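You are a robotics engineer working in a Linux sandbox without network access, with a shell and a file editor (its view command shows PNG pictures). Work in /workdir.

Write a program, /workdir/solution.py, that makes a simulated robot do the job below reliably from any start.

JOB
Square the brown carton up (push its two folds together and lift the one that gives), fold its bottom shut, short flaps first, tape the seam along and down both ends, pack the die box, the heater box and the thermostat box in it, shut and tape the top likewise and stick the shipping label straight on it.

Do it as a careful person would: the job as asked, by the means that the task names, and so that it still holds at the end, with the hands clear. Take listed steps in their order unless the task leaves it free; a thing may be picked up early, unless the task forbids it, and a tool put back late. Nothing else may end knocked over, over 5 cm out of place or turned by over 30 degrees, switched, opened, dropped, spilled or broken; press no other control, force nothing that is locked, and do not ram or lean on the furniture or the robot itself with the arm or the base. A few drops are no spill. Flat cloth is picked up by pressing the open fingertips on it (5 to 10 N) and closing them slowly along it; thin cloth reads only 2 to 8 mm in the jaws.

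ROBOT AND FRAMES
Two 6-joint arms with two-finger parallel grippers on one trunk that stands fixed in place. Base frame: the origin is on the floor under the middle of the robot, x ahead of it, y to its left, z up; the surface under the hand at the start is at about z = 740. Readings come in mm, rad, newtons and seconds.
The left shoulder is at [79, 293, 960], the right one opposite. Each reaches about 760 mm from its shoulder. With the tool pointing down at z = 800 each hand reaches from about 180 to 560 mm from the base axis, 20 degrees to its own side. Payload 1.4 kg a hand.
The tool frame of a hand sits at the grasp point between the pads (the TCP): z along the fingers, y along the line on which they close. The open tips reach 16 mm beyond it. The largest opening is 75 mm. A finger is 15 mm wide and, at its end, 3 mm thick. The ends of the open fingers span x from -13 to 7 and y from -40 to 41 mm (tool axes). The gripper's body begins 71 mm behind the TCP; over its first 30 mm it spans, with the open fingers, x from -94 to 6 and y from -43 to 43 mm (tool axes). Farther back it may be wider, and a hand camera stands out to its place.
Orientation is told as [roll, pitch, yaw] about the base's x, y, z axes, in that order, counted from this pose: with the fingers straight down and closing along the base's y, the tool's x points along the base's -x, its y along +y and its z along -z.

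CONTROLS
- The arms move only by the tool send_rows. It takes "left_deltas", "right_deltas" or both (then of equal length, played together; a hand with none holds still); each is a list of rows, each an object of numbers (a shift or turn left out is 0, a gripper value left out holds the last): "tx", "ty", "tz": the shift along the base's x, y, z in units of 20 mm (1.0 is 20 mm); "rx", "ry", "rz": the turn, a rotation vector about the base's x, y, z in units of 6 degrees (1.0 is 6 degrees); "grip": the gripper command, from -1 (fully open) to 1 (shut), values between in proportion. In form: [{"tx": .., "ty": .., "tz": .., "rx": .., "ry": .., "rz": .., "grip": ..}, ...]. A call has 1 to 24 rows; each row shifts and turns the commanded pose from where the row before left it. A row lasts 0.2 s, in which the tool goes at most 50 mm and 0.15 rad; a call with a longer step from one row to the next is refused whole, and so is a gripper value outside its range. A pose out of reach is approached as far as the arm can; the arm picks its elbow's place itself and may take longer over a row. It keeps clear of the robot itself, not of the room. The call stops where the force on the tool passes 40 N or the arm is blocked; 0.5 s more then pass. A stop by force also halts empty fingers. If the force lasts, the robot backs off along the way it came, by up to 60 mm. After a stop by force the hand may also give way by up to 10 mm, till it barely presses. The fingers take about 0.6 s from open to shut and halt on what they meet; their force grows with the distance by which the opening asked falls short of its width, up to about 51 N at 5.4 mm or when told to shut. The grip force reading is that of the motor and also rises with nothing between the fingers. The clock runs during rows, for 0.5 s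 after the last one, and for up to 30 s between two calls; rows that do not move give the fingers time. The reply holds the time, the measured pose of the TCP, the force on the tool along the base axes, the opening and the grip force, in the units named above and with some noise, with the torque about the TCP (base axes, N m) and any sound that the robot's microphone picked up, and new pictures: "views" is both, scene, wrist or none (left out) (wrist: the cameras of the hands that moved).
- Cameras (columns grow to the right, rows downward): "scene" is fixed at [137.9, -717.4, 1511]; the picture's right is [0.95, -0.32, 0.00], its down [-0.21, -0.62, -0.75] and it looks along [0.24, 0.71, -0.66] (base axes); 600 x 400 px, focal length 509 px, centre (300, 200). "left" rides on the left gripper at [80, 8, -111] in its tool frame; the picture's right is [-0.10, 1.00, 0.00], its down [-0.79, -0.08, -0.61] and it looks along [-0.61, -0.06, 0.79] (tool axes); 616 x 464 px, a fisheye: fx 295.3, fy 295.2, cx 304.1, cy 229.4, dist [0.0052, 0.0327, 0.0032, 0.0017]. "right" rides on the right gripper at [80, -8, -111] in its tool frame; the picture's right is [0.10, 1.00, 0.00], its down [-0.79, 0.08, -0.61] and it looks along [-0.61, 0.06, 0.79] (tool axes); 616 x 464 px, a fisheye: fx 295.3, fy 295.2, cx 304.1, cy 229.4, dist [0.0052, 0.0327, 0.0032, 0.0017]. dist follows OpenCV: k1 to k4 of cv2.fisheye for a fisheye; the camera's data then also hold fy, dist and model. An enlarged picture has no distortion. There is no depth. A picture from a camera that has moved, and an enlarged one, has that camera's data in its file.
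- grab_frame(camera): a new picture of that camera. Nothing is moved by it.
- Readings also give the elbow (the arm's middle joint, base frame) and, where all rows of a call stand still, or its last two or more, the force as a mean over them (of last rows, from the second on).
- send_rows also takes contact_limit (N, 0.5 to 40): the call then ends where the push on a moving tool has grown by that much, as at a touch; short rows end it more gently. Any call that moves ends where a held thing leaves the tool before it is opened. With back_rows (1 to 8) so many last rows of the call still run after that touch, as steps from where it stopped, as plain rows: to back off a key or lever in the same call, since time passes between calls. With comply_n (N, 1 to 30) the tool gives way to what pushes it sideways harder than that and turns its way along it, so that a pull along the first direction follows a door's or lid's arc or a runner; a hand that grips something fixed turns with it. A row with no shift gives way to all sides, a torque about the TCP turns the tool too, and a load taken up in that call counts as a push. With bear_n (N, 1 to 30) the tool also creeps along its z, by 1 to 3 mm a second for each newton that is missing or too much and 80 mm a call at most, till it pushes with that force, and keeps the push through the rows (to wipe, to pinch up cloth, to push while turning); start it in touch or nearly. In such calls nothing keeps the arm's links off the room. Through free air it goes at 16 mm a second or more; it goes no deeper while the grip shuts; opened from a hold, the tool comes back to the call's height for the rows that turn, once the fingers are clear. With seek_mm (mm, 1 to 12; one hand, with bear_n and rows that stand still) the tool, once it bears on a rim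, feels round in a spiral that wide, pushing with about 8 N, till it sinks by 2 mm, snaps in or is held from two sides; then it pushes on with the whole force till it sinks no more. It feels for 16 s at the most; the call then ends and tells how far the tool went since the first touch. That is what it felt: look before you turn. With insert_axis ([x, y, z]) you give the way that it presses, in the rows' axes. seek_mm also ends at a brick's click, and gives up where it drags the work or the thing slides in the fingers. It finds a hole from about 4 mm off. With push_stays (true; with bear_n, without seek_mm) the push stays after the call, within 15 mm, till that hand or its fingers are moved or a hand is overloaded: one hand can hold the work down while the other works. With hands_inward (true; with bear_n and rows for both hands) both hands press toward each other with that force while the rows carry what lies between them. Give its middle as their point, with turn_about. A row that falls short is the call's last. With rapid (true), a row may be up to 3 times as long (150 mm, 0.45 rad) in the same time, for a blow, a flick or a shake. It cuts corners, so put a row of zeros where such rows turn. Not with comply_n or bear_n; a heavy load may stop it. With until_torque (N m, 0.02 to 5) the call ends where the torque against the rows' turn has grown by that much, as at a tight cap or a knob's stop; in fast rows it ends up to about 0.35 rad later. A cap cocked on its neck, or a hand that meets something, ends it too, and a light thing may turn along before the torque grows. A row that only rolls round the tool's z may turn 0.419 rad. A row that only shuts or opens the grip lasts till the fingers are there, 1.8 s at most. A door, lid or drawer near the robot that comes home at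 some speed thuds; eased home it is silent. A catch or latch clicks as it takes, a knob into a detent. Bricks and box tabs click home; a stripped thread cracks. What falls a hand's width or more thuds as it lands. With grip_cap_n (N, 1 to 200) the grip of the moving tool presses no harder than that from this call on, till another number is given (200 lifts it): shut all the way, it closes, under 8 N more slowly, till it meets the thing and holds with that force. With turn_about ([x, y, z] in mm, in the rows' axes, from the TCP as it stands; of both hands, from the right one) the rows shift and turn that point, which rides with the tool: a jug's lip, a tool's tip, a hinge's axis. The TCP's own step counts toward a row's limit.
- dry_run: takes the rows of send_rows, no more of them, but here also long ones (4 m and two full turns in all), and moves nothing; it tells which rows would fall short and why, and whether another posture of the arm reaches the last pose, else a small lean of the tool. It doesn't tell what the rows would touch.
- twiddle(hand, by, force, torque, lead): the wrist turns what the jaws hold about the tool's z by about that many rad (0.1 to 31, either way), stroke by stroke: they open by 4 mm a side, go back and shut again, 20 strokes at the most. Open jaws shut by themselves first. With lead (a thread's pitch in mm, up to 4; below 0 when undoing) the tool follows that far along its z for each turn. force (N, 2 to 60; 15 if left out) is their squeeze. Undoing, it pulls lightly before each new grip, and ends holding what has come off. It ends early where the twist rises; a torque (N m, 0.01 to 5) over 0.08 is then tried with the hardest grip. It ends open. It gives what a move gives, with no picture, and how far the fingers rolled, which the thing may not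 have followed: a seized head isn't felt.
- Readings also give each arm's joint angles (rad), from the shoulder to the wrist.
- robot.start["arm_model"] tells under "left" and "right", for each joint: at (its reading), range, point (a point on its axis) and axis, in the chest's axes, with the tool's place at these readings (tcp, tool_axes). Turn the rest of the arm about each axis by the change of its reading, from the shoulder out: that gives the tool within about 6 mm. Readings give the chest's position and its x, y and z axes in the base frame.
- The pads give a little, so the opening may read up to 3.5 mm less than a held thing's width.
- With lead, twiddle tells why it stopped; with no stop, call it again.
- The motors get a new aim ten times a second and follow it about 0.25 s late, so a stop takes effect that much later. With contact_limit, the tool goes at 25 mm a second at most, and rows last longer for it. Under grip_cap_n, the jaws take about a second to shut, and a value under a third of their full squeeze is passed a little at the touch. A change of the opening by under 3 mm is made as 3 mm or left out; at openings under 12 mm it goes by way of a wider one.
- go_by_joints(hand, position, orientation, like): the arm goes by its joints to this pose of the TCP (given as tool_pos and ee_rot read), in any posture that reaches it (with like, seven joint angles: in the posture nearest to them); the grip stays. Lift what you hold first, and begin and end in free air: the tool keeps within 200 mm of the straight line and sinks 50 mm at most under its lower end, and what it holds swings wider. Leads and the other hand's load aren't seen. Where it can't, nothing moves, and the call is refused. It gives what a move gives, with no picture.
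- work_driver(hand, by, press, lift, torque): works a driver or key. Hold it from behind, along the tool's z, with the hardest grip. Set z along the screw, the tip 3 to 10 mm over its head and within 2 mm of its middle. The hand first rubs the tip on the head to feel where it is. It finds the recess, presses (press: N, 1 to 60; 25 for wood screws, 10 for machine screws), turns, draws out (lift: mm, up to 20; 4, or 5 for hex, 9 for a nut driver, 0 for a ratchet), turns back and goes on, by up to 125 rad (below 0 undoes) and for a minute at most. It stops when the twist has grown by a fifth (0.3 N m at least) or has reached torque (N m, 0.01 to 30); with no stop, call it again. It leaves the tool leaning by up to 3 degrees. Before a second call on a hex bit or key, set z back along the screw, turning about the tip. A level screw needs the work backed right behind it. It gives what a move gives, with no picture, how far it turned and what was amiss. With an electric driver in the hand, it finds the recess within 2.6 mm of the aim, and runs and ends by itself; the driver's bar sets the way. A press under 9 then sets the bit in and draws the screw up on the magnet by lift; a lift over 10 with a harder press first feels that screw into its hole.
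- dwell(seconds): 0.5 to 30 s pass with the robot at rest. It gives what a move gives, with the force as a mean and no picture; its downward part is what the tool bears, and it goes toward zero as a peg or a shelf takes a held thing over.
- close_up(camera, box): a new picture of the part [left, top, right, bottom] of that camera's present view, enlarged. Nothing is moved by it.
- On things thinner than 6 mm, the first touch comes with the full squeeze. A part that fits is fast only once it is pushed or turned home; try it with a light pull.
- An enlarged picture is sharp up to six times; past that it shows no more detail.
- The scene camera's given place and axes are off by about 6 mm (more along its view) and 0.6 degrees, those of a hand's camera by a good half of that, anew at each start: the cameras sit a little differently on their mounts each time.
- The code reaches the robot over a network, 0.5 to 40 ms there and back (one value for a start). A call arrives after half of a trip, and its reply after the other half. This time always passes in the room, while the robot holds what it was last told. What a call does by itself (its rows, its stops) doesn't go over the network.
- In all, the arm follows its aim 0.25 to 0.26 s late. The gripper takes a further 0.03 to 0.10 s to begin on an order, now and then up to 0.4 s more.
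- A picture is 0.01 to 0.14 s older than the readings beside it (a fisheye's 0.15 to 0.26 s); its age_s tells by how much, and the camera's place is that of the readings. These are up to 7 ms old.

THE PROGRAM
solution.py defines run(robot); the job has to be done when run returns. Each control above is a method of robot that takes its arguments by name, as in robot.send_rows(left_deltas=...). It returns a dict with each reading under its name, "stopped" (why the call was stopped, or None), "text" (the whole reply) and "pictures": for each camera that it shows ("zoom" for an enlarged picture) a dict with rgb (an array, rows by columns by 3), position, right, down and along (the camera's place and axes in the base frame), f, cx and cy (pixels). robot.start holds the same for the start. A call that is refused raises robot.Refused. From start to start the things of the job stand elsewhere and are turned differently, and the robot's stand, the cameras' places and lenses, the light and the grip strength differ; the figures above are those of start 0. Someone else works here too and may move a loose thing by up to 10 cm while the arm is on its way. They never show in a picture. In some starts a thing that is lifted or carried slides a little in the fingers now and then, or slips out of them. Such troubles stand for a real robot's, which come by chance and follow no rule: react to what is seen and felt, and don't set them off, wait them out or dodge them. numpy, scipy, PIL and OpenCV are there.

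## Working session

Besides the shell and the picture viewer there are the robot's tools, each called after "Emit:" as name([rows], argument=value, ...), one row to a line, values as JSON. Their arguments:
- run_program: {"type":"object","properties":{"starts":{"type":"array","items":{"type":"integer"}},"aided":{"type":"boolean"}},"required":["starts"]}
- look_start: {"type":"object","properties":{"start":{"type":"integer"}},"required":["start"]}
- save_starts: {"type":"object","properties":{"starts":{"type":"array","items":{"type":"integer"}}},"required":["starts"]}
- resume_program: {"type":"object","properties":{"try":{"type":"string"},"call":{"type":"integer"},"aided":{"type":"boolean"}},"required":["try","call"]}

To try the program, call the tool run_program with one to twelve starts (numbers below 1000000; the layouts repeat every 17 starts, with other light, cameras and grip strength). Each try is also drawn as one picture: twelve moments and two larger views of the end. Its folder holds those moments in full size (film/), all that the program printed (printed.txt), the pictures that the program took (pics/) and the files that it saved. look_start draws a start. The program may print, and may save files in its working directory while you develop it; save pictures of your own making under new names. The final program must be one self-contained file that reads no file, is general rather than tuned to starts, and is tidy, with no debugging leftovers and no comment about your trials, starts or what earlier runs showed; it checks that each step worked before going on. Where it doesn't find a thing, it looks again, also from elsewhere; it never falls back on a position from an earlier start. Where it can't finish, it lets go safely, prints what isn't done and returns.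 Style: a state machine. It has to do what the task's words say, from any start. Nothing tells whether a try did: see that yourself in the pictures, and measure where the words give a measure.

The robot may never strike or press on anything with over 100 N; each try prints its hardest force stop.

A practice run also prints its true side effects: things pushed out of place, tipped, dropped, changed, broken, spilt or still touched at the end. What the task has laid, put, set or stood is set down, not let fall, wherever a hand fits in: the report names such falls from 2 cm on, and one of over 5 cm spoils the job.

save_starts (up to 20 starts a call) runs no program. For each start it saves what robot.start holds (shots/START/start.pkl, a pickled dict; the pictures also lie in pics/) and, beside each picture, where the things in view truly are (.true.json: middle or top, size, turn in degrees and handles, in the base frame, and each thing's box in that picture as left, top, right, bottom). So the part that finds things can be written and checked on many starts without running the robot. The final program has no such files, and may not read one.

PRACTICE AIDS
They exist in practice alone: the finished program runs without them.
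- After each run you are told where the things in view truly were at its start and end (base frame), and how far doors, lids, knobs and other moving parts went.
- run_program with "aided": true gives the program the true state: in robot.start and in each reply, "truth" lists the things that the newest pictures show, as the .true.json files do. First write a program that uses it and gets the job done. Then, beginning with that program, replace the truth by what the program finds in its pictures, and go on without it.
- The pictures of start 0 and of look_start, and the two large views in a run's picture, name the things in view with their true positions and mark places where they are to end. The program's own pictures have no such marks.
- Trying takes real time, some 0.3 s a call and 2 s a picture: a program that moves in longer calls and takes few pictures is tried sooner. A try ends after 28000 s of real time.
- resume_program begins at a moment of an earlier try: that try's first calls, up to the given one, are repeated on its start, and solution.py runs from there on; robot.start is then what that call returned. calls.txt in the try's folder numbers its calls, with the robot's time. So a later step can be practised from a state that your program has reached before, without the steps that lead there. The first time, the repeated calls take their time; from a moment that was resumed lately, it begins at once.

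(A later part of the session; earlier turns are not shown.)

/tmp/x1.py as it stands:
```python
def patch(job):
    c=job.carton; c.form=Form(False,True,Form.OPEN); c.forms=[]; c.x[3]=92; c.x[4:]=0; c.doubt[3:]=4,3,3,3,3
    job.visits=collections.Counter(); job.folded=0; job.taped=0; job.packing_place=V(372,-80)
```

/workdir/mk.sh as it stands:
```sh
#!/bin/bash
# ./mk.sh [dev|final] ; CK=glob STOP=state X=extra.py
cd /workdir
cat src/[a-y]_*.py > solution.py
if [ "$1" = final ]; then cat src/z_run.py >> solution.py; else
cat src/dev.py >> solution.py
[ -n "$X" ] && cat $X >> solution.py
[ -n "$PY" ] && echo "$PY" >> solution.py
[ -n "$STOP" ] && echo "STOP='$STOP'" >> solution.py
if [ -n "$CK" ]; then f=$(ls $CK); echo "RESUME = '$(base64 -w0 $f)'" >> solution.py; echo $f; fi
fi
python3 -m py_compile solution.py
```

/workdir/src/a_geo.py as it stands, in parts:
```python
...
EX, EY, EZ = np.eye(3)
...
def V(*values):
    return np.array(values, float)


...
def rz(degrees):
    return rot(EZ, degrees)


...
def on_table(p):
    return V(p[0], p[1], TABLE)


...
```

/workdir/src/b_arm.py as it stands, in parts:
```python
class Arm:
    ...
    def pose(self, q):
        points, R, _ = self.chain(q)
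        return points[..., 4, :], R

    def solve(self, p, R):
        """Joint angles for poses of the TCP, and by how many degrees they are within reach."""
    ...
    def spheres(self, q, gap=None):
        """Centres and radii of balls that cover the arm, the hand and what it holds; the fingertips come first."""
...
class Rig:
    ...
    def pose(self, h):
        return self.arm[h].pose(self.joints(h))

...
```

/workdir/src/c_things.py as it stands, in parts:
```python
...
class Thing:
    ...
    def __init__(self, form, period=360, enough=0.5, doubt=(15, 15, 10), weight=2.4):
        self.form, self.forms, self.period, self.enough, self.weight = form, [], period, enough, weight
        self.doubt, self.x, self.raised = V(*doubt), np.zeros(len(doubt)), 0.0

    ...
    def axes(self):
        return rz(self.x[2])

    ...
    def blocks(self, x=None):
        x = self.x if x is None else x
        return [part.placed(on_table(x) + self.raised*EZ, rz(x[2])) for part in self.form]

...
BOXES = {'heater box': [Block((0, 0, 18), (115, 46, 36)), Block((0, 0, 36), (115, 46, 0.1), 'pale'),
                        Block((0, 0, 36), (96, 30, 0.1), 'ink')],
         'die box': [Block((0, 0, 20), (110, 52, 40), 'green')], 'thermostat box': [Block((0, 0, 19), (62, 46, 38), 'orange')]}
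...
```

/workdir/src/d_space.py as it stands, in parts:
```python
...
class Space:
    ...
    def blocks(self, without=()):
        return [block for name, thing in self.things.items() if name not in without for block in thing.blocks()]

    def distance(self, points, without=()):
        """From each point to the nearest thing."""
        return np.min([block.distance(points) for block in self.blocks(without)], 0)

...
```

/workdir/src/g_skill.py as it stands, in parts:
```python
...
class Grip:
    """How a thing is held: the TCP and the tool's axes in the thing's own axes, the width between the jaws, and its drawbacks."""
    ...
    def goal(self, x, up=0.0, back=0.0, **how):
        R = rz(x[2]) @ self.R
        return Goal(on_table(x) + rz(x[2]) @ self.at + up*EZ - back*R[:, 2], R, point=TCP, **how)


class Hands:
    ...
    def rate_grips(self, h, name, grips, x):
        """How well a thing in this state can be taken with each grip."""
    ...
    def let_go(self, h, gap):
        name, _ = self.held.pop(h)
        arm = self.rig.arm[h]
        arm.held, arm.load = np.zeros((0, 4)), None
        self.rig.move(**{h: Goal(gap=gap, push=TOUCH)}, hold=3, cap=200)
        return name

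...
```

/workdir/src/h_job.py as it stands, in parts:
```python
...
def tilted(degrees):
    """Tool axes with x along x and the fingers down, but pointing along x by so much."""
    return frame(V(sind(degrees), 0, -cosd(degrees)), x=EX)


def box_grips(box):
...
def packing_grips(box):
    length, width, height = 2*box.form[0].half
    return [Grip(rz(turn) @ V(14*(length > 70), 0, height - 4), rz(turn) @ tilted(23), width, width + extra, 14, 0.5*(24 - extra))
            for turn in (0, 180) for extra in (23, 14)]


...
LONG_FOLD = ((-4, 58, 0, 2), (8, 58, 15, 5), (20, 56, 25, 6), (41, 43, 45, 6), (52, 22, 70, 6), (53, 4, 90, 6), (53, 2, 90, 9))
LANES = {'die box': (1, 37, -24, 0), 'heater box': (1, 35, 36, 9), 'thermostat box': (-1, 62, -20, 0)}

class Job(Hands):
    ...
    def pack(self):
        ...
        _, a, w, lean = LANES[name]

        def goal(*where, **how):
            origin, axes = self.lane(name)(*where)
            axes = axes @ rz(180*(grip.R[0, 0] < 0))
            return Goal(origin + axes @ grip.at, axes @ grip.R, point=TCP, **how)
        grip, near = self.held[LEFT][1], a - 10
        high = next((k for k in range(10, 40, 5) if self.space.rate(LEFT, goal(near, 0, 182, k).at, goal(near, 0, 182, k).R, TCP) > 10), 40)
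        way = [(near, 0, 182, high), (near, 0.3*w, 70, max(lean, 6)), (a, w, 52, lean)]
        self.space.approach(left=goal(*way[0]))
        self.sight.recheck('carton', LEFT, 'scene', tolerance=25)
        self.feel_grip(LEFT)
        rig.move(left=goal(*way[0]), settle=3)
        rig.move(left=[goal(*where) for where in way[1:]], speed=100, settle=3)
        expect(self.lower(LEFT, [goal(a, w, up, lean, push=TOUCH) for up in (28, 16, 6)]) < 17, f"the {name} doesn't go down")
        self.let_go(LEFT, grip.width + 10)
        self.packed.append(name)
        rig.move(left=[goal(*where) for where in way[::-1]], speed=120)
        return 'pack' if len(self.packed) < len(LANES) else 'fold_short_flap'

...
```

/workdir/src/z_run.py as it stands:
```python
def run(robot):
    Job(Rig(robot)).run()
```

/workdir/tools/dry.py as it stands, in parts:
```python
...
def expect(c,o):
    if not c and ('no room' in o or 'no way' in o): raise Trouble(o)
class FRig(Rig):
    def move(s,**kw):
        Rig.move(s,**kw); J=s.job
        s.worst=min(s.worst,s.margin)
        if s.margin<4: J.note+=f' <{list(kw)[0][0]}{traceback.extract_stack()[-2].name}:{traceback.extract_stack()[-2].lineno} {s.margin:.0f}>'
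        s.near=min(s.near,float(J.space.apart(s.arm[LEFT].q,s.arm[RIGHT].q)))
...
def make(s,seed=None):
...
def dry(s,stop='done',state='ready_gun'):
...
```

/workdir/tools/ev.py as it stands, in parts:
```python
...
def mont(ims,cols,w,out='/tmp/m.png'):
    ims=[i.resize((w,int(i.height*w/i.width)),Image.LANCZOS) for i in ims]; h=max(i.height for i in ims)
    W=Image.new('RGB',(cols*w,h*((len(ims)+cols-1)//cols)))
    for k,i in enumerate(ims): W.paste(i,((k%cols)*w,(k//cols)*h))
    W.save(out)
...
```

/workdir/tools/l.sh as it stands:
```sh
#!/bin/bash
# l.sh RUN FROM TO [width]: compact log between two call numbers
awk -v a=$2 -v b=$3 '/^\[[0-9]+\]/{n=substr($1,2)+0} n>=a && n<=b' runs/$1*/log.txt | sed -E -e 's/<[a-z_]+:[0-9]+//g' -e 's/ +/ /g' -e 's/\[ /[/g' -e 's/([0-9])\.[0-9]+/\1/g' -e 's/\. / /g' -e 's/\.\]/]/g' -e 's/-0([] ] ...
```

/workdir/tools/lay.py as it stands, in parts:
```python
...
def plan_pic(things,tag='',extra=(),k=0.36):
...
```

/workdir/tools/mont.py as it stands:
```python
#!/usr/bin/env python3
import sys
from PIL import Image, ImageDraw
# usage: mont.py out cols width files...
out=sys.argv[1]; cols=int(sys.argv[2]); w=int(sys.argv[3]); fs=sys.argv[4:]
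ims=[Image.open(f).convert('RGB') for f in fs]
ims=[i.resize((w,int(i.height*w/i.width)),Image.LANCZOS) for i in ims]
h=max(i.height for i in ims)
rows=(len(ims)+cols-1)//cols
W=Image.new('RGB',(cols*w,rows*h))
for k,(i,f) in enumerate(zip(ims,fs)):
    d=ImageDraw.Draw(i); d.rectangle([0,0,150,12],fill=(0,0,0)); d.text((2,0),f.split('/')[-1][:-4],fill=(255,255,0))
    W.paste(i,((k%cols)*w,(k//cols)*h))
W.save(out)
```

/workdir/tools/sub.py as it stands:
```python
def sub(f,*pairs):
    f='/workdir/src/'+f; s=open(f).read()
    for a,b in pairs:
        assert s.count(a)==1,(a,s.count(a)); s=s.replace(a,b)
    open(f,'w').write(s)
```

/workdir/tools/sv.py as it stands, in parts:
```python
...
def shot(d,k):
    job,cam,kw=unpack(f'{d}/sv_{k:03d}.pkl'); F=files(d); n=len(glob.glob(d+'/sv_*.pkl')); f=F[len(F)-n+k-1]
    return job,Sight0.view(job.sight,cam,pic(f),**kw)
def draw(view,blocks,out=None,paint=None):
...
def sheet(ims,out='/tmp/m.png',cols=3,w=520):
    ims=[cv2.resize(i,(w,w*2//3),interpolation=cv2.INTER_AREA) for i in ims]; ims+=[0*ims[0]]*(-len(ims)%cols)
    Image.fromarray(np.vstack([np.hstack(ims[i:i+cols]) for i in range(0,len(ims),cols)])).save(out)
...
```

```bash
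cd /workdir && cat > /tmp/p.py <<'E'
exec(open('tools/sub.py').read())
sub('h_job.py',
("Grip(rz(turn) @ V(14*(length > 70), 0, height - 4), rz(turn) @ tilted(23), width","Grip(rz(turn) @ V(12*(length > 70), 0, height - 1), rz(turn) @ tilted(15), width"),
("LANES = {'die box': (1, 37, -24, 0), 'heater box': (1, 35, 36, 9), 'thermostat box': (-1, 62, -20, 0)}","LANES = {'die box': (1, 33, -28, -3), 'heater box': (1, 31, 38, 12), 'thermostat box': (-1, 60, -20, 0)}"),
("(near, 0.3*w, 70, max(lean, 6)), (a, w, 52, lean)]","(near, 0.3*w, 70, max(lean, 6)), (a, w, 50, lean)]"),
("for up in (28, 16, 6)]) < 17,","for up in (32, 21, 12)]) < 12,"),
("self.let_go(LEFT, grip.width + 10)","self.let_go(LEFT, grip.width + 7)"))
sub('c_things.py',("self.doubt, self.x, self.raised = V(*doubt), np.zeros(len(doubt)), 0.0","self.doubt, self.x = V(*doubt), np.zeros(len(doubt))"),("on_table(x) + self.raised*EZ, rz","on_table(x), rz"))
E
python3 /tmp/p.py; grep -n "raised" src/*.py; ls runs/069_start7/ck_*; ls runs/070_start7/ck_* runs/071_start7/ck_*; head -3 runs/069_start7/calls.txt | cut -c1-200
```

```text
runs/069_start7/ck_0165_tape_end.pkl
runs/069_start7/ck_0212_check_tape.pkl
runs/069_start7/ck_0214_tape_end.pkl
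runs/069_start7/ck_0280_check_tape.pkl
runs/069_start7/ck_0282_tip_over.pkl
runs/069_start7/ck_0307_stand_up.pkl
runs/069_start7/ck_0322_pack.pkl
runs/069_start7/ck_0389_pack.pkl
runs/069_start7/ck_0408_pack.pkl
runs/069_start7/ck_0454_pack.pkl
runs/069_start7/ck_0485_fold_short_flaps.pkl
runs/069_start7/ck_0552_fold_long_flaps.pkl
runs/069_start7/ck_0606_tape_end.pkl
runs/069_start7/ck_0619_tape_end.pkl
runs/069_start7/ck_0631_tape_end.pkl
runs/070_start7/ck_0552_crease_short_flaps.pkl
runs/070_start7/ck_0552_fold_long_flaps.pkl
runs/070_start7/ck_0563_fold_long_flap.pkl
runs/070_start7/ck_0584_crease_short_flaps.pkl
runs/070_start7/ck_0596_crease_short_flaps.pkl
runs/071_start7/ck_0389_pack.pkl
runs/071_start7/ck_0421_pack.pkl
runs/071_start7/ck_0438_pack.pkl
runs/071_start7/ck_0465_pack.pkl
1 5.3 s send_rows
2 5.3 s grab_frame
3 10.5 s send_rows
```

```bash
cd /workdir && CK='runs/069_start7/ck_0322*' X=/tmp/x1.py PY="MAXT=2" ./mk.sh
```

```text
runs/069_start7/ck_0322_pack.pkl
```

Emit:
resume_program(try="069_start7", call=322, aided=true)

```text
start 7: the program ran to its end; ended at 637 s after 70 calls; force stops 0; side effects: none; picture: runs/072_start7/film.png
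truly, at the start (base frame, mm): brown carton middle [395.0, -84.0, 742.0], turned -103.0 degrees; die box middle [309.0, 111.0, 760.0], turned -2.0 degrees; brown carton inside top [351.0, -74.0, 813.0], turned -103.0 degrees; heater box middle [246.0, 216.0, 758.0], turned -96.0 degrees; thermostat box middle [367.0, 236.0, 759.0], turned -125.0 degrees; shipping label middle [493.0, 194.0, 815.0], turned -114.0 degrees; label feeder middle [517.0, 184.0, 777.0], turned -114.0 degrees; brown carton left bottom flap middle [321.0, -36.0, 748.0], turned to 0.0 degrees (shut 90.0, open 0.0); brown carton front bottom flap middle [310.0, -65.0, 742.0], turned to 0.0 degrees (shut 90.0, open 0.0); brown carton left wall middle [401.0, -55.0, 748.0], turned to 2.0 degrees (shut 90.0, open 0.0); brown carton back bottom flap middle [280.0, -201.0, 751.0], turned to 0.0 degrees (shut 90.0, open 0.0); brown carton back wall middle [364.0, -220.0, 751.0], turned to 178.0 degrees (shut 90.0, open 0.0); brown carton left top flap middle [482.0, -73.0, 748.0], turned to 0.0 degrees (shut 90.0, open 0.0); brown carton front top flap middle [479.0, -103.0, 742.0], turned to 0.0 degrees (shut 90.0, open 0.0); brown carton back top flap middle [448.0, -239.0, 751.0], turned to 0.0 degrees (shut 90.0, open 0.0); leaflet middle [675.0, -159.0, 873.0], turned -77.0 degrees
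truly, at the end (base frame, mm): brown carton middle [322.0, -21.0, 792.0], turned 42.0 degrees; die box middle [381.0, -42.0, 767.0], turned -138.0 degrees; brown carton inside top [370.0, -75.0, 748.0], turned 42.0 degrees; heater box middle [241.0, 217.0, 758.0], turned -94.0 degrees; thermostat box middle [367.0, 236.0, 759.0], turned -125.0 degrees; shipping label middle [493.0, 195.0, 815.0], turned -115.0 degrees; brown carton left top flap middle [296.0, -141.0, 875.0], turned to 0.0 degrees (shut 90.0, open 0.0); label feeder middle [517.0, 184.0, 777.0], turned -115.0 degrees; brown carton front top flap middle [322.0, -21.0, 879.0], turned to -0.3 degrees (shut 90.0, open 0.0); brown carton front bottom flap middle [346.0, -48.0, 742.0], turned to 90.2 degrees (shut 90.0, open 0.0); brown carton right wall middle [448.0, -5.0, 792.0], turned to 88.2 degrees (shut 90.0, open 0.0); brown carton left wall middle [296.0, -141.0, 792.0], turned to 88.2 degrees (shut 90.0, open 0.0); brown carton back top flap middle [421.0, -125.0, 879.0], turned to 0.1 degrees (shut 90.0, open 0.0); brown carton right bottom flap middle [422.0, -30.0, 746.0], turned to 89.9 degrees (shut 90.0, open 0.0); brown carton right top flap middle [448.0, -5.0, 875.0], turned to -0.0 degrees (shut 90.0, open 0.0); brown carton left bottom flap middle [322.0, -117.0, 746.0], turned to 89.9 degrees (shut 90.0, open 0.0)
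truly, parts that move: brown carton left bottom flap turns from 90 (shut) to 0 (open) degrees: 0 at the start, 0 to 90 on the way, 89.9 at the end; brown carton front bottom flap turns from 90 (shut) to 0 (open) degrees: 0 at the start, 0 to 90.3 on the way, 90.2 at the end; brown carton left wall turns from 90 (shut) to 0 (open) degrees: 2 at the start, 2 to 88.3 on the way, 88.2 at the end; brown carton back bottom flap turns from 90 (shut) to 0 (open) degrees: 0 at the start, 0 to 90.3 on the way, 90.1 at the end; brown carton back wall turns from 90 (shut) to 0 (open) degrees: 178 at the start, 91.7 to 178 on the way, 91.8 at the end; brown carton left top flap turns from 90 (shut) to 0 (open) degrees: 0 at the start, 0 to 0 on the way, 0 at the end; brown carton front top flap turns from 90 (shut) to 0 (open) degrees: 0 at the start, -0.3 to 1.9 on the way, -0.3 at the end; brown carton back top flap turns from 90 (shut) to 0 (open) degrees: 0 at the start, 0 to 1.8 on the way, 0.1 at the end
pack: the left hand was stopped: stopped in row 3 (left hand): the held thing left the tool; the commanded pose is now the measured one
pack: the heater box isn't in the fingers
calls 392 t 637
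```

```bash
cd /workdir && tools/l.sh 072 322 400 170
```

```text
[323] t532 make_way:689<t | r [373 -300 1227] e[-2 1 7] r2 F[0 0 -1] g0
[324] pic#1 scene C[315,-123,792]y88t90 lw=88
 LOCATE carton x=[384 -125 -92 92 0 0 0 0] err=?
[325] t536 clamp:1232 | l [387 7 894] e[-2 1 -5] r1 F[0 0 2] g0 | r [376 -254 898] e[-3 0 -2] r1 F[-1 0 1] g0
[326] pic#2 left C[315,-123,792]y88t90 fb=90 lb=90 lw=88 rb=90
[327] pic#3 right C[315,-123,792]y88t90 fb=90 lb=90 lw=88 rb=90
 RECHECK carton x=[384 -125 -93 91 0 0 0 0] err=[-3 -1 0] m0 s0 n209
[328] t538 clamp:1234 | l [390 0 810] e[0 0 0 ] r1 F[2 0 1] g0 | r [380 -249 809] e[0 0 0] r1 F[0 0 2] g0
[329] t539 clamp:1238 | l [390 -24 814] e[1 -2 4] r1 F[2 3 -1] g0 | r [377 -230 808] e[-3 -1 -2] r1 F[1 -5 -1] g0
[330] t541 clamp:1243 | l [417 -12 815] e[1 -2 1] r1 F[-1 5 -1] g0 | r [345 -204 814] e[1 0 0 ] r1 F[0 -6 -2] g0
[331] t543 clamp:1243 | l [448 -11 815] e[0 -1 1 ] r0 F[1 5 0] g0 | r [298 -149 816] e[1 1 2] r1 F[-2 -5 -1] g0
[332] t544 clamp:1243 | l [451 -12 813] e[2 -2 2] r1 F[4 4 1] g0 | r [298 -149 810] e[2 1 0] r0 F[-4 -4 1] g0
[333] t546 clamp:1245 | l [462 5 815] e[0 0 1] r0 F[-4 1 0] g0 | r [285 -163 816] e[3 1 2] r1 F[1 2 -1] g0
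[334] t547 clamp:1246 | l [470 8 901] e[2 -1 0] r1 F[-2 -1 -1] g0 | r [280 -166 904] e[3 2 4] r1 F[0 1 -2] g0
[335] pic#4 scene C[327,-27,792]y43t90 lb=90 lw=88 rb=90
 LOCATE carton x=[374 -80 -137 92 0 0 0 0] err=[-2 0 0]
[336] t550 make_way:689 | r [242 -337 1030] e[-2 0 0] r1 F[1 -1 -1] g0
[337] pic#5 scene C[327,-27,792]y43t90 fb=90 kb=90 lb=90 rb=90
[338] t553 make_way:689 | l [607 317 1145] e[0 0 0] r0 F[3 0 2] g0
[339] pic#6 scene C[327,-27,792]y43t90 fb=90 kb=90 lb=90 lw=88
[340] t556 peek:1100 | l [293 120 914] e[-2 1 1 ] r0 F[2 -1 0] g0
[341] pic#7 left C[327,-27,792]y43t90 fb=90 kb=90 lb=90 lw=88 rb=90
 LOCATE die box x=[303 112 -2] err=[-5 0 0 ]
[342] t559 take:1373 | l [305 110 832] e[0 -1 1 ] r0 F[-3 3 0] g75
[343] pic#8 left C[327,-27,792]y43t90 fb=90 kb=90 lb=90 lw=88 rb=90
 RECHECK die box x=[301 110 -2] err=[-7 0 0 ] m1 s0 n33
[345] t561 take:1375 | l [300 109 806] e[2 -1 -2] r1 F[3 -1 -1] g75
[346] t562 take:1375 | l [295 112 808] e[-2 1 0] r1 F[0 0 -2] g75
[347] t563 take:1375 | l [300 109 808] e[2 -1 0 ] r1 F[-1 0 -1] g75
[348] t564 take:1376 | l [291 110 779] e[1 0 0] r0 F[0 1 2] g75
[349] t568 take:1377 | l [286 110 762] e[0 0 -1] r0 F[2 2 4] g52
[350] t570 take:1388 | l [292 109 800] e[1 -1 -2] r0 F[0 0 -5] g52
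[352] t578 pack:1834 | l [397 -48 951] e[-2 2 -1] r1 F[-3 4 -5] g52
[353] pic#9 left C[327,-27,792]y43t90 fb=90 kb=90 lb=90 lw=88 rb=90
[354] pic#10 scene C[327,-27,792]y43t90 fb=90 kb=90 lw=88 rb=90
 RECHECK carton x=[374 -80 -138 91 0 0 0 0] err=[-2 0 0] m0 s0 n145
[355] t579 pack:1837 | l [397 -54 967] e[1 -2 0] r0 F[-2 5 -3] g52
[357] t583 pack:1838 | l [391 -33 837] e[1 -2 1] r1 F[-2 5 -3] g52
[358] t584 lower:1410 | l [390 -32 817] e[0 -1 0] r0 F[0 0 -2] g52
[359] t585 lower:1410 | l [390 -32 806] e[0 -2 0] r0 F[1 0 -2] g52
[360] t586 lower:1410 | l [391 -34 800] e[1 -3 2] r1 F[0 0 -2] g52
[361] t588 let_go:1421 | l [395 -31 784] e[2 -3 2] r1 F[0 0 2] g59
[362] t591 pack:1842 | l [396 -52 965] e[0 0 -1] r1 F[-1 1 -2] g59
=== pack call 362 t591
[363] t594 make_way:689<t | l [489 176 1074] e[0 -1 2] r0 F[3 -2 2] g59
[364] pic#11 scene C[322,-21,792]y42t90 lb=90 lw=88
 LOCATE carton x=[369 -74 -138 92 0 0 0 0] err=[-2 -1 0]
[365] pic#12 scene C[322,-21,792]y42t90 lb=90 lw=88 rb=90
 LOCATE heater box x=[241 216 -96] err=[-4 0 0]
[366] t600 take:1373 | l [251 239 826] e[-1 -1 0] r1 F[2 -2 -1] g70
[367] pic#13 left C[322,-21,792]y42t90 fb=90 kb=90 lb=90 lw=88 rb=90
 RECHECK heater box x=[244 216 -95] err=[-2 0 1] m1 s1 n69
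[369] t602 take:1375 | l [255 241 803] e[4 0 1] r1 F[2 0 -1] g70
[370] t603 take:1375 | l [247 241 800] e[-4 0 -1] r1 F[-2 0 1] g70
[371] t604 take:1375 | l [255 241 804] e[4 0 2] r1 F[-1 -1 -1] g70
[372] t605 take:1376 | l [243 241 771] e[-2 0 0] r0 F[0 0 1] g70
[373] t609 take:1377 | l [241 241 754] e[-1 0 -1] r0 F[-1 0 6] g49
[374] TEXT ['stopped in row 3 (left hand): the held thing left the tool; the commanded pose is now the measured one']
[374] t610 take:1388 | l [246 240 797] e[0 0 0] r0 F[0 0 -4] g46
TROUBLE the left hand was stopped: stopped in row 3 (left hand): the held thing left the tool; the commanded pose is now the measured one ['pack:1822', 'move_box:1620', '
=== pack call 374 t610
[375] t612 back_off:1447 | l [257 240 878] e[-3 0 -1] r0 F[0 0 -3] g46 | r [245 -338 1063] e[5 1 -5] r2 F[0 2 -3] g0
 REALIGN {'left'}
[377] t614 put:1427 | l [239 241 782] e[-3 0 0] r0 F[0 0 -1] g46
[378] t616 put:1428 | l [245 241 790] e[0 0 0] r0 F[0 1 2] g46
[379] t617 lower:1410 | l [244 241 784] e[-1 0 6] r1 F[-1 1 11] g46
[380] t618 lower:1412 | l [241 241 785] e[-2 0 1] r1 F[2 0 -2] g46
[381] t619 let_go:1421 | l [238 241 771] e[-3 0 2] r0 F[1 0 0] g70
[382] t620 put:1432 | l [261 240 840] e[3 0 0] r1 F[0 0 -2] g70
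[383] pic#14 scene C[322,-21,792]y42t90 fb=90 lb=90 lw=88 rb=90
 LOCATE carton x=[369 -74 -138 92 0 0 0 0] err=[-2 -1 0]
[384] t622 make_way:689 | r [244 -337 1033] e[0 0 3] r1 F[0 -1 2] g0
[385] t625 make_way:689 | l [430 271 1161] e[0 2 4] r1 F[1 0 -1] g70
[386] pic#15 scene C[322,-21,792]y42t90 fb=90 kb=90 lb=90 lw=88
 LOCATE heater box x=[237 217 -94] err=[-4 0 0]
[387] t629 take:1373 | l [252 240 821] e[-5 0 -2 ] r1 F[0 1 1] g70
[388] pic#16 left C[322,-21,792]y42t90 fb=90 lb=90 lw=88 rb=90
 RECHECK heater box x=[234 216 -94] err=[-6 0 0] m0 s1 n50
[389] t630 take:1375 | l [245 240 800] e[-1 0 0] r1 F[0 0 1] g70
[390] t632 take:1376 | l [239 241 771] e[2 0 0] r1 F[1 0 3] g70
[391] t635 take:1377 | l [233 241 755] e[2 0 -1] r1 F[0 1 4] g52
[392] t637 take:1379 | l [233 241 755] e[2 0 -1] r1 F[0 0 0] g70
TROUBLE the heater box isn't in the fingers ['pack:1822', 'move_box:1620', 'take:1380']
=== pack call 392 t637
```

```bash
cd /workdir && cat > /tmp/t.py <<'E'
exec(open('tools/sv.py').read())
for k in (13,16):
    job,view=shot('runs/072_start7',k)
    box=job.things['heater box']
    q=job.rig.arm[LEFT].q; p,R=job.rig.arm[LEFT].pose(q)
    print(box.x, (box.axes.T@R).round(2).tolist())
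grips=box_grips(box); r=job.rate_grips(LEFT,'heater box',grips,box.x)
for i in np.argsort(-(np.minimum(r,15)-[g.cost for g in grips]))[:14]:
    g=grips[i]; print(g.at, 'z',g.R[:,2].round(2).tolist(),'x',g.R[:,0].round(1), g.opening, round(g.cost,1), round(r[i],1))
g=packing_grips(box); print(job.rate_grips(LEFT,'heater box',g,box.x))
sheet([draw(shot('runs/072_start7',k)[1],shot('runs/072_start7',k)[0].things['heater box'].blocks()) for k in (13,15,16)])
E
python3 /tmp/t.py; tools/l.sh 069 408 454 150 | grep -E "take|put|pack:|lower|let_go" | head -30
```

```text
[241.4 215.8 -95.9] [[1.0, 0.0, -0.0], [0.0, -0.98, -0.17], [-0.0, 0.17, -0.98]]
[236.8 217.  -94.2] [[1.0, 0.0, 0.0], [0.0, -0.94, -0.34], [0.0, 0.34, -0.94]]
[ 0.  0. 32.] z [0.0, -0.34, -0.94] x [1. 0. 0.] 70.0 10.0 2.1
[ 0.  0. 32.] z [0.0, -0.34, -0.94] x [1. 0. 0.] 60.0 15.0 6.7
[ 0.  0. 32.] z [-0.0, -0.34, -0.94] x [-1.  0.  0.] 70.0 10.0 1.6
[ 0.  0. 32.] z [0.0, -0.17, -0.98] x [1. 0. 0.] 70.0 5.0 -3.5
[ 0.  0. 32.] z [-0.31, -0.33, -0.89] x [ 1.  -0.1 -0.3] 70.0 10.9 2.3
[-25.   0.  32.] z [0.0, -0.34, -0.94] x [1. 0. 0.] 70.0 12.5 3.9
[ 0.  0. 32.] z [0.0, -0.17, -0.98] x [1. 0. 0.] 60.0 10.0 1.4
[ 0.  0. 32.] z [0.26, -0.33, -0.91] x [1.  0.1 0.2] 70.0 10.8 2.1
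[ 0.  0. 32.] z [-0.0, -0.34, -0.94] x [-1.  0.  0.] 60.0 15.0 6.3
[ 0.  0. 32.] z [0.31, -0.33, -0.89] x [-1.  -0.1 -0.3] 70.0 10.9 2.1
[ 0.  0. 32.] z [-0.31, -0.33, -0.89] x [ 1.  -0.1 -0.3] 60.0 15.9 7.0
[-25.   0.  32.] z [0.0, -0.34, -0.94] x [1. 0. 0.] 60.0 17.5 8.6
[ 0.  0. 32.] z [0.26, -0.17, -0.95] x [1.  0.  0.3] 70.0 5.8 -3.2
[ 0.  0. 32.] z [0.26, -0.33, -0.91] x [1.  0.1 0.2] 60.0 15.8 6.8
[-12.8  -8.3 -19.4 -14.9]
[408] t666 let_go:1381 | l [276 162 749] e[0 0 0] r0 F[1 0 5] g70
[434] t709 take:1348 | l [268 176 820] e[-1 2 -1] r1 F[0 0 0] g69
[436] t710 take:1350 | l [265 187 799] e[1 0 -1 ] r0 F[0 -1 1] g69
[437] t712 take:1351 | l [258 196 771] e[0 0 0] r0 F[1 0 1] g69
[438] t716 take:1352 | l [257 201 756] e[1 0 -1] r1 F[0 -2 5] g45
[439] t717 take:1363 | l [261 195 796] e[2 0 0] r0 F[0 -1 -4] g45
[440] t721 pack:1797 | l [404 -79 945] e[0 -3 0] r1 F[-2 5 -3] g45
[446] t724 pack:1800 | l [396 -71 959] e[-2 1 -4] r1 F[3 -5 -1] g45
[447] t725 pack:1800 | l [396 -71 961] e[-1 1 -2] r1 F[-1 0 -3] g45
[448] t726 pack:1800 | l [400 -74 964] e[1 0 0] r0 F[0 -1 -2] g45
[450] t729 pack:1801 MARGIN1 | l [435 -97 838] e[0 0 2] r0 F[-3 4 -1] g45
[451] t731 pack:1802 | l [437 -97 816] e[1 -1 25] r1 F[-2 0 11] g45
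[452] t733 let_go:1381 | l [445 -99 794] e[5 -3 19] r2 F[-1 1 7] g55
[453] t736 pack:1805 MARGIN1 | l [401 -76 960] e[3 -3 -4 ] r1 F[3 -4 1] g56
```

View /tmp/m.png

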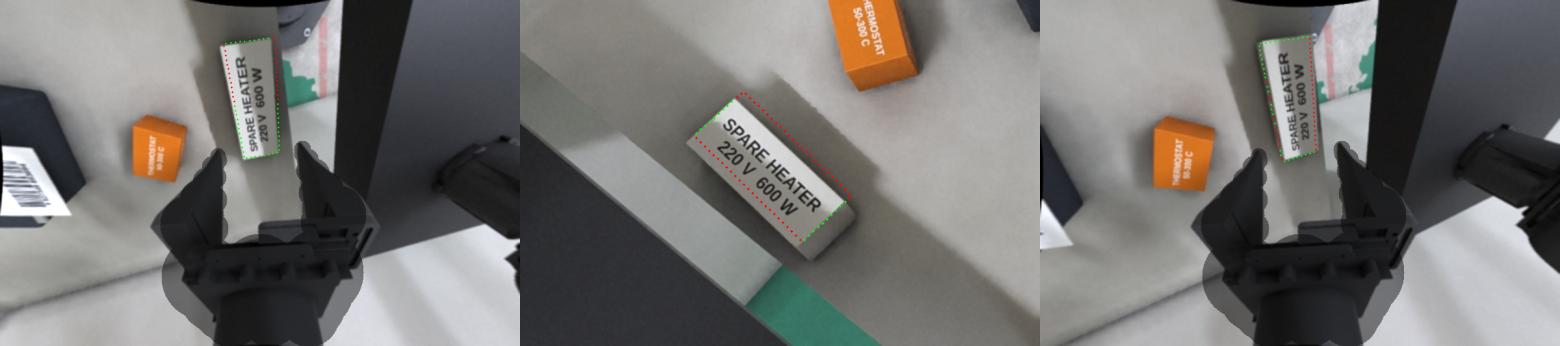

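```bash
cd /workdir && cat tools/dry.py | head -60; cat tools/fake.py | head -50
```

```text
exec(open('/workdir/tools/lay.py').read().split("if __name__")[0]); exec(open('/workdir/tools/fake.py').read())
import collections, traceback
from multiprocessing import Pool
cv2.setNumThreads(1)
class FakeSight:
    def __init__(s,rig,space): s.things=things_of_the_job(); s.space=space
    def locate(s,name,*a,**k): s.space.things[name]=s.things[name]; pass
    def recheck(s,*a,**k): pass
    def check_hold(s,*a): return None
    def shows(s,*a): return 1
    def __getattr__(s,n): return lambda *a,**k: None
    wide=type('W',(),dict(eye=V(138,-717,1511)))
Sight=FakeSight
def expect(c,o):
    if not c and ('no room' in o or 'no way' in o): raise Trouble(o)
class FRig(Rig):
    def move(s,**kw):
        Rig.move(s,**kw); J=s.job
        s.worst=min(s.worst,s.margin)
        if s.margin<4: J.note+=f' <{list(kw)[0][0]}{traceback.extract_stack()[-2].name}:{traceback.extract_stack()[-2].lineno} {s.margin:.0f}>'
        s.near=min(s.near,float(J.space.apart(s.arm[LEFT].q,s.arm[RIGHT].q)))
    def gap(s,h):
        g=Rig.gap(s,h); return s.want.get(h,0) if g<1 else g
    def joints(s,h): return s.arm[h].q if hasattr(s.arm[h],'q') else Rig.joints(s,h)
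def make(s,seed=None):
    rig=FRig(Fake(s)); rig.want={}; J=Job(rig); rig.job=J; J.failures=collections.Counter(); L=layout(s)
    if 'tape gun' not in L:
        L['tape gun']=things_of_the_job()['tape gun']; c=L['carton'].corners(); L['tape gun'].x=V(L['carton'].x[0]+30,c[:,1].min()-100,15)
    if 'leaflet' not in L: L['leaflet']=Thing(LEAFLET); L['leaflet'].x=V(max(690,L['carton'].corners()[:,0].max()+115),-170,-90)
    for n,t in L.items():
        if n in J.things: J.things[n].x=t.x; t=J.things[n]
        J.space.things[n]=t
    take=J.take
    def take2(h,name,grip):
        rig.want[h]=grip.width; J.note+=f' {name[:2]}(c{grip.cost:.0f})'*(name!='tape gun'); take(h,name,grip)
    let=J.let_go
    def let2(h,gap): rig.want[h]=0; return let(h,gap)
    J.take=take2; J.let_go=let2; J.note=''
    J.measure_table(); return J
def dry(s,stop='done',state='ready_gun'):
    J=make(s); rig=J.rig; o=f'{s}:'; pics=[]
    while state!=stop:
        rig.worst=rig.near=99; t0=time.time(); J.note=''
        try: new=getattr(J,state)()
        except Trouble as e: o+=f' [{state} TROUBLE {e} @{traceback.extract_tb(e.__traceback__)[-2].name}]'; new=stop
        o+=f' {state[:6]}{state[-2:]}{J.note} m{rig.worst:.0f}'+(f' a{rig.near:.0f}' if rig.near<60 else '')+(f' {time.time()-t0:.0f}s' if time.time()-t0>8 else '')+';'
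        if new=='square_up':
            c=Carton(); c.x[:3]=J.flat_place
            pics.append(plan_pic(J.space.things,f'{s} {J.flat_place} {J.bench}',[('blue',b) for b in c.blocks()[::3]]))
        state=new
    return o+f' t={rig.now["clock"]:.0f}',pics
if __name__=='__main__':
    ss=[int(a) for a in sys.argv[1:]] or range(17); P=[]
    for o,p in Pool(2).imap(dry,ss): print(o); P+=p
    if P: mont(P,4,432)
import pickle, numpy as np
from scipy.spatial.transform import Rotation as Rot
class Fake:
    """Perfect tracking, no world."""
    class Refused(Exception): pass
    def __init__(s,n):
        s.start=pickle.load(open(f'/workdir/shots/{n}/start.pkl','rb')); s.now=dict(s.start); s.t=0; s.calls=0
    def send_rows(s,left_deltas=None,right_deltas=None,**kw):
        n=dict(s.now); s.calls+=1
        for h,rows in (('left',left_deltas),('right',right_deltas)):
            if not rows: continue
            assert len(rows)<=24
            p=np.array(n[h+'_tool_pos'],float); R=Rot.from_euler('xyz',n[h+'_ee_rot'])
            for r in rows:
                d=20*np.array([r.get(k,0) for k in ('tx','ty','tz')]); w=np.radians(6)*np.array([r.get(k,0) for k in ('rx','ry','rz')])
                assert np.linalg.norm(d)<=50 and np.linalg.norm(w)<=0.15
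                p=p+d; R=Rot.from_rotvec(w)*R
                if 'grip' in r: n[h+'_finger_gap']=37.5*(1-r['grip'])
            n[h+'_tool_pos']=p; n[h+'_ee_rot']=R.as_euler('xyz'); k=len(rows)
        n['clock']+=0.2*k+0.5; n['text']=''; n['stopped']=None; s.now=n; return n
    def dwell(s,seconds): s.now['clock']+=seconds; s.now['text']=''; return s.now
    def grab_frame(s,camera): return dict(s.now,text='',pictures=s.start['pictures'])
    def close_up(s,camera,box): return dict(s.now,text='',pictures={'zoom':s.start['pictures'][camera]})
```

```bash
cd /workdir && cat > /tmp/p.py <<'E'
s=open('tools/dry.py').read()
s=s.replace("def expect(c,o):","def expect(c,o,r=None):").replace("J.failures=collections.Counter(); ","J.tries=1; ")
s=s.replace("    J.take=take2;","    J.lower=lambda h,goals:(rig.move(**{h:goals}),0)[1]\n    J.take=take2;")
open('tools/dry.py','w').write(s)
E
python3 /tmp/p.py; cat > /tmp/t.py <<'E'
exec(open('tools/dry.py').read().split("if __name__")[0])
for s in range(17):
    J=make(s); o=f'{s:2d} '
    for name in BOXES:
        box=J.things[name]; g=box_grips(box); r=J.rate_grips(LEFT,name,g,box.x)
        roll=np.array([abs(k.R[2,1])>0.05 for k in g])
        o+=f'| {name[:3]} {box.x.round().astype(int)} flat {r[~roll].max():4.0f} rolled {r[roll].max():4.0f} pack {J.rate_grips(LEFT,name,packing_grips(box),box.x).max():4.0f} '
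    print(o)
E
python3 /tmp/t.py
```

```text
Traceback (most recent call last):
  File "/tmp/t.py", line 1, in <module>
    exec(open('tools/dry.py').read().split("if __name__")[0])
    ~~~~^^^^^^^^^^^^^^^^^^^^^^^^^^^^^^^^^^^^^^^^^^^^^^^^^^^^^
  File "<string>", line 1
    exec(open('/workdir/tools/lay.py').read().split("
                                                    ^
SyntaxError: unterminated string literal (detected at line 1)
```

```bash
cd /workdir && sed -i "s/split(\"if __name__\")\[0\])$/rsplit(\"if __name__\",1)[0])/" /tmp/t.py && python3 /tmp/t.py
```

```text
 0 | hea [ 245   66 -157] flat   21 rolled   15 pack   22 | die [ 359  264 -163] flat   25 rolled   19 pack   22 | the [ 384   99 -127] flat   24 rolled   17 pack   26 
 1 | hea [386 271  19] flat   21 rolled   16 pack   -5 | die [400  52  10] flat   26 rolled   20 pack    4 | the [522  66  10] flat   24 rolled   18 pack  -20 
 2 | hea [343 170 -16] flat   21 rolled   15 pack   20 | die [592 103 -47] flat   26 rolled   21 pack  -32 | the [296 374 -28] flat   23 rolled   17 pack   17 
 3 | hea [ 283  313 -129] flat   21 rolled   15 pack   24 | die [385  81 -60] flat   25 rolled   20 pack    5 | the [363 203 -85] flat   24 rolled   18 pack   20 
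 4 | hea [417 368 -17] flat   24 rolled   18 pack   13 | die [ 342  129 -169] flat   25 rolled   19 pack   22 | the [333 237  17] flat   24 rolled   19 pack   25 
 5 | hea [242 207  63] flat   21 rolled   15 pack    4 | die [306  45  86] flat   28 rolled   22 pack   20 | the [463  58 -14] flat   23 rolled   18 pack  -42 
 6 | hea [418 330 -87] flat   21 rolled   16 pack   24 | die [ 438  140 -147] flat   28 rolled   22 pack   12 | the [ 602   91 -126] flat   24 rolled   17 pack  -51 
 7 | hea [246 216 -96] flat    5 rolled   14 pack    1 | die [309 111  -2] flat   25 rolled   19 pack   23 | the [ 367  236 -125] flat   24 rolled   18 pack   20 
 8 | hea [411 180  82] flat   22 rolled   16 pack   24 | die [450  51 145] flat   28 rolled   22 pack  -59 | the [645  18 116] flat  -31 rolled   -4 pack  -55 
 9 | hea [304 228 -44] flat   21 rolled   15 pack   24 | die [254  74 -20] flat   22 rolled   19 pack   23 | the [379  88  90] flat    8 rolled   11 pack    0 
10 | hea [409 325   6] flat   22 rolled   16 pack   13 | die [ 282  146 -143] flat   25 rolled   19 pack   28 | the [402 158 -73] flat   23 rolled   17 pack    4 
11 | hea [ 341  222 -165] flat   11 rolled   13 pack   -5 | die [ 212  156 -121] flat   -7 rolled   -4 pack  -26 | the [443  64 -47] flat   24 rolled   18 pack  -44 
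12 | hea [336 335 151] flat   21 rolled   15 pack   24 | die [497 123  -1] flat   22 rolled   22 pack  -38 | the [305 233 179] flat   23 rolled   17 pack   26 
13 | hea [477 218 117] flat   24 rolled   18 pack    6 | die [ 382   92 -169] flat   25 rolled   20 pack   13 | the [521  88 -83] flat   24 rolled   18 pack    5 
14 | hea [386 138  60] flat   21 rolled   16 pack   24 | die [263 126 -93] flat   16 rolled   22 pack   10 | the [355 311  38] flat   23 rolled   17 pack   20 
15 | hea [310 338 105] flat   21 rolled   15 pack   24 | die [240 128 -69] flat   10 rolled   17 pack   -3 | the [362 154 119] flat   19 rolled   18 pack    0 
16 | hea [318 165 -80] flat   24 rolled   18 pack   24 | die [265  36 179] flat   25 rolled   19 pack   24 | the [ 375  -19 -168] flat   24 rolled   17 pack    5 
```

```bash
cd /workdir && cat > /tmp/t.py <<'E'
exec(open('tools/dry.py').read().rsplit("if __name__",1)[0])
P=[]
for s,name in ((8,'thermostat box'),(11,'die box'),(7,'heater box'),(9,'thermostat box')):
    J=make(s); box=J.things[name]; g=box_grips(box); r=J.rate_grips(LEFT,name,g,box.x)
    print(s,{n:t.x[:3].round().astype(int).tolist() for n,t in J.space.things.items()})
    for i in np.argsort(-r)[:3]:
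        k=g[i]; G=k.goal(box.x); q,m=J.rig.arm[LEFT].solve(G.at,G.R)
        c,rad=J.rig.arm[LEFT].spheres(q,k.opening)
        d={n:min((b.distance(c)-rad).min() for b in t.blocks()).round() for n,t in J.space.things.items() if n!=name}
        print('  ',k.at,G.R[:,2].round(2).tolist(),k.opening,'rate',r[i].round(),'ik',m.round(),{n[:4]:int(v) for n,v in d.items() if v<30})
    P.append(plan_pic(J.space.things,str(s),[]))
mont(P,4,400)
E
python3 /tmp/t.py; python3 tools/mont.py /tmp/m2.png 2 700 shots/8/pics/*scene.png shots/11/pics/*scene.png
```

```text
8 {'carton': [408, -219, -93], 'label feeder': [587, 185, -90], 'thermostat box': [645, 18, 116], 'die box': [450, 51, 145], 'heater box': [411, 180, 82], 'tape gun': [438, -494, 15], 'leaflet': [690, -170, -90]}
   [ 0.  0. 34.] [0.78, 0.14, -0.6] 75 rate -4.0 ik 28.0 {'cart': 16, 'leaf': -9}
   [ 0.  0. 34.] [0.78, 0.14, -0.6] 75 rate -4.0 ik 28.0 {'cart': 16, 'leaf': -9}
   [ 0.  0. 34.] [0.38, -0.18, -0.91] 75 rate -4.0 ik -4.0 {'die ': 24, 'leaf': -7}
11 {'carton': [359, -123, 179], 'label feeder': [460, 195, -90], 'tape gun': [364, -466, 10], 'thermostat box': [443, 64, -47], 'die box': [212, 156, -121], 'heater box': [341, 222, -165], 'leaflet': [729, -170, -90]}
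   [-25.   0.  36.] [-0.29, 0.18, -0.94] 66.0 rate -4.0 ik 33.0 {'heat': 9}
   [-25.   0.  36.] [-0.28, -0.14, -0.95] 66.0 rate -5.0 ik 36.0 {'heat': 6}
   [-25.   0.  36.] [-0.42, -0.05, -0.91] 66.0 rate -5.0 ik 42.0 {'heat': -2}
7 {'carton': [380, -152, -103], 'label feeder': [493, 194, -114], 'thermostat box': [367, 236, -125], 'die box': [309, 111, -2], 'heater box': [246, 216, -96], 'leaflet': [675, -159, -77], 'tape gun': [410, -442, 15]}
   [-25.   0.  32.] [-0.19, -0.24, -0.95] 60.0 rate 14.0 ik 32.0 {}
   [-25.   0.  32.] [-0.17, 0.02, -0.98] 60.0 rate 13.0 ik 29.0 {}
   [ 0.  0. 32.] [-0.2, -0.56, -0.81] 60.0 rate 12.0 ik 29.0 {}
9 {'carton': [410, -220, -98], 'label feeder': [468, 97, -101], 'tape gun': [391, -539, 30], 'thermostat box': [379, 88, 90], 'die box': [254, 74, -20], 'heater box': [304, 228, -44], 'leaflet': [692, -260, -84]}
   [ 0.  0. 34.] [0.31, 0.17, -0.94] 75 rate 11.0 ik 58.0 {'labe': 6}
   [ 0.  0. 34.] [0.31, 0.17, -0.94] 75 rate 11.0 ik 58.0 {'labe': 6}
   [ 0.  0. 34.] [0.31, 0.33, -0.89] 75 rate 10.0 ik 47.0 {'labe': 9}
```

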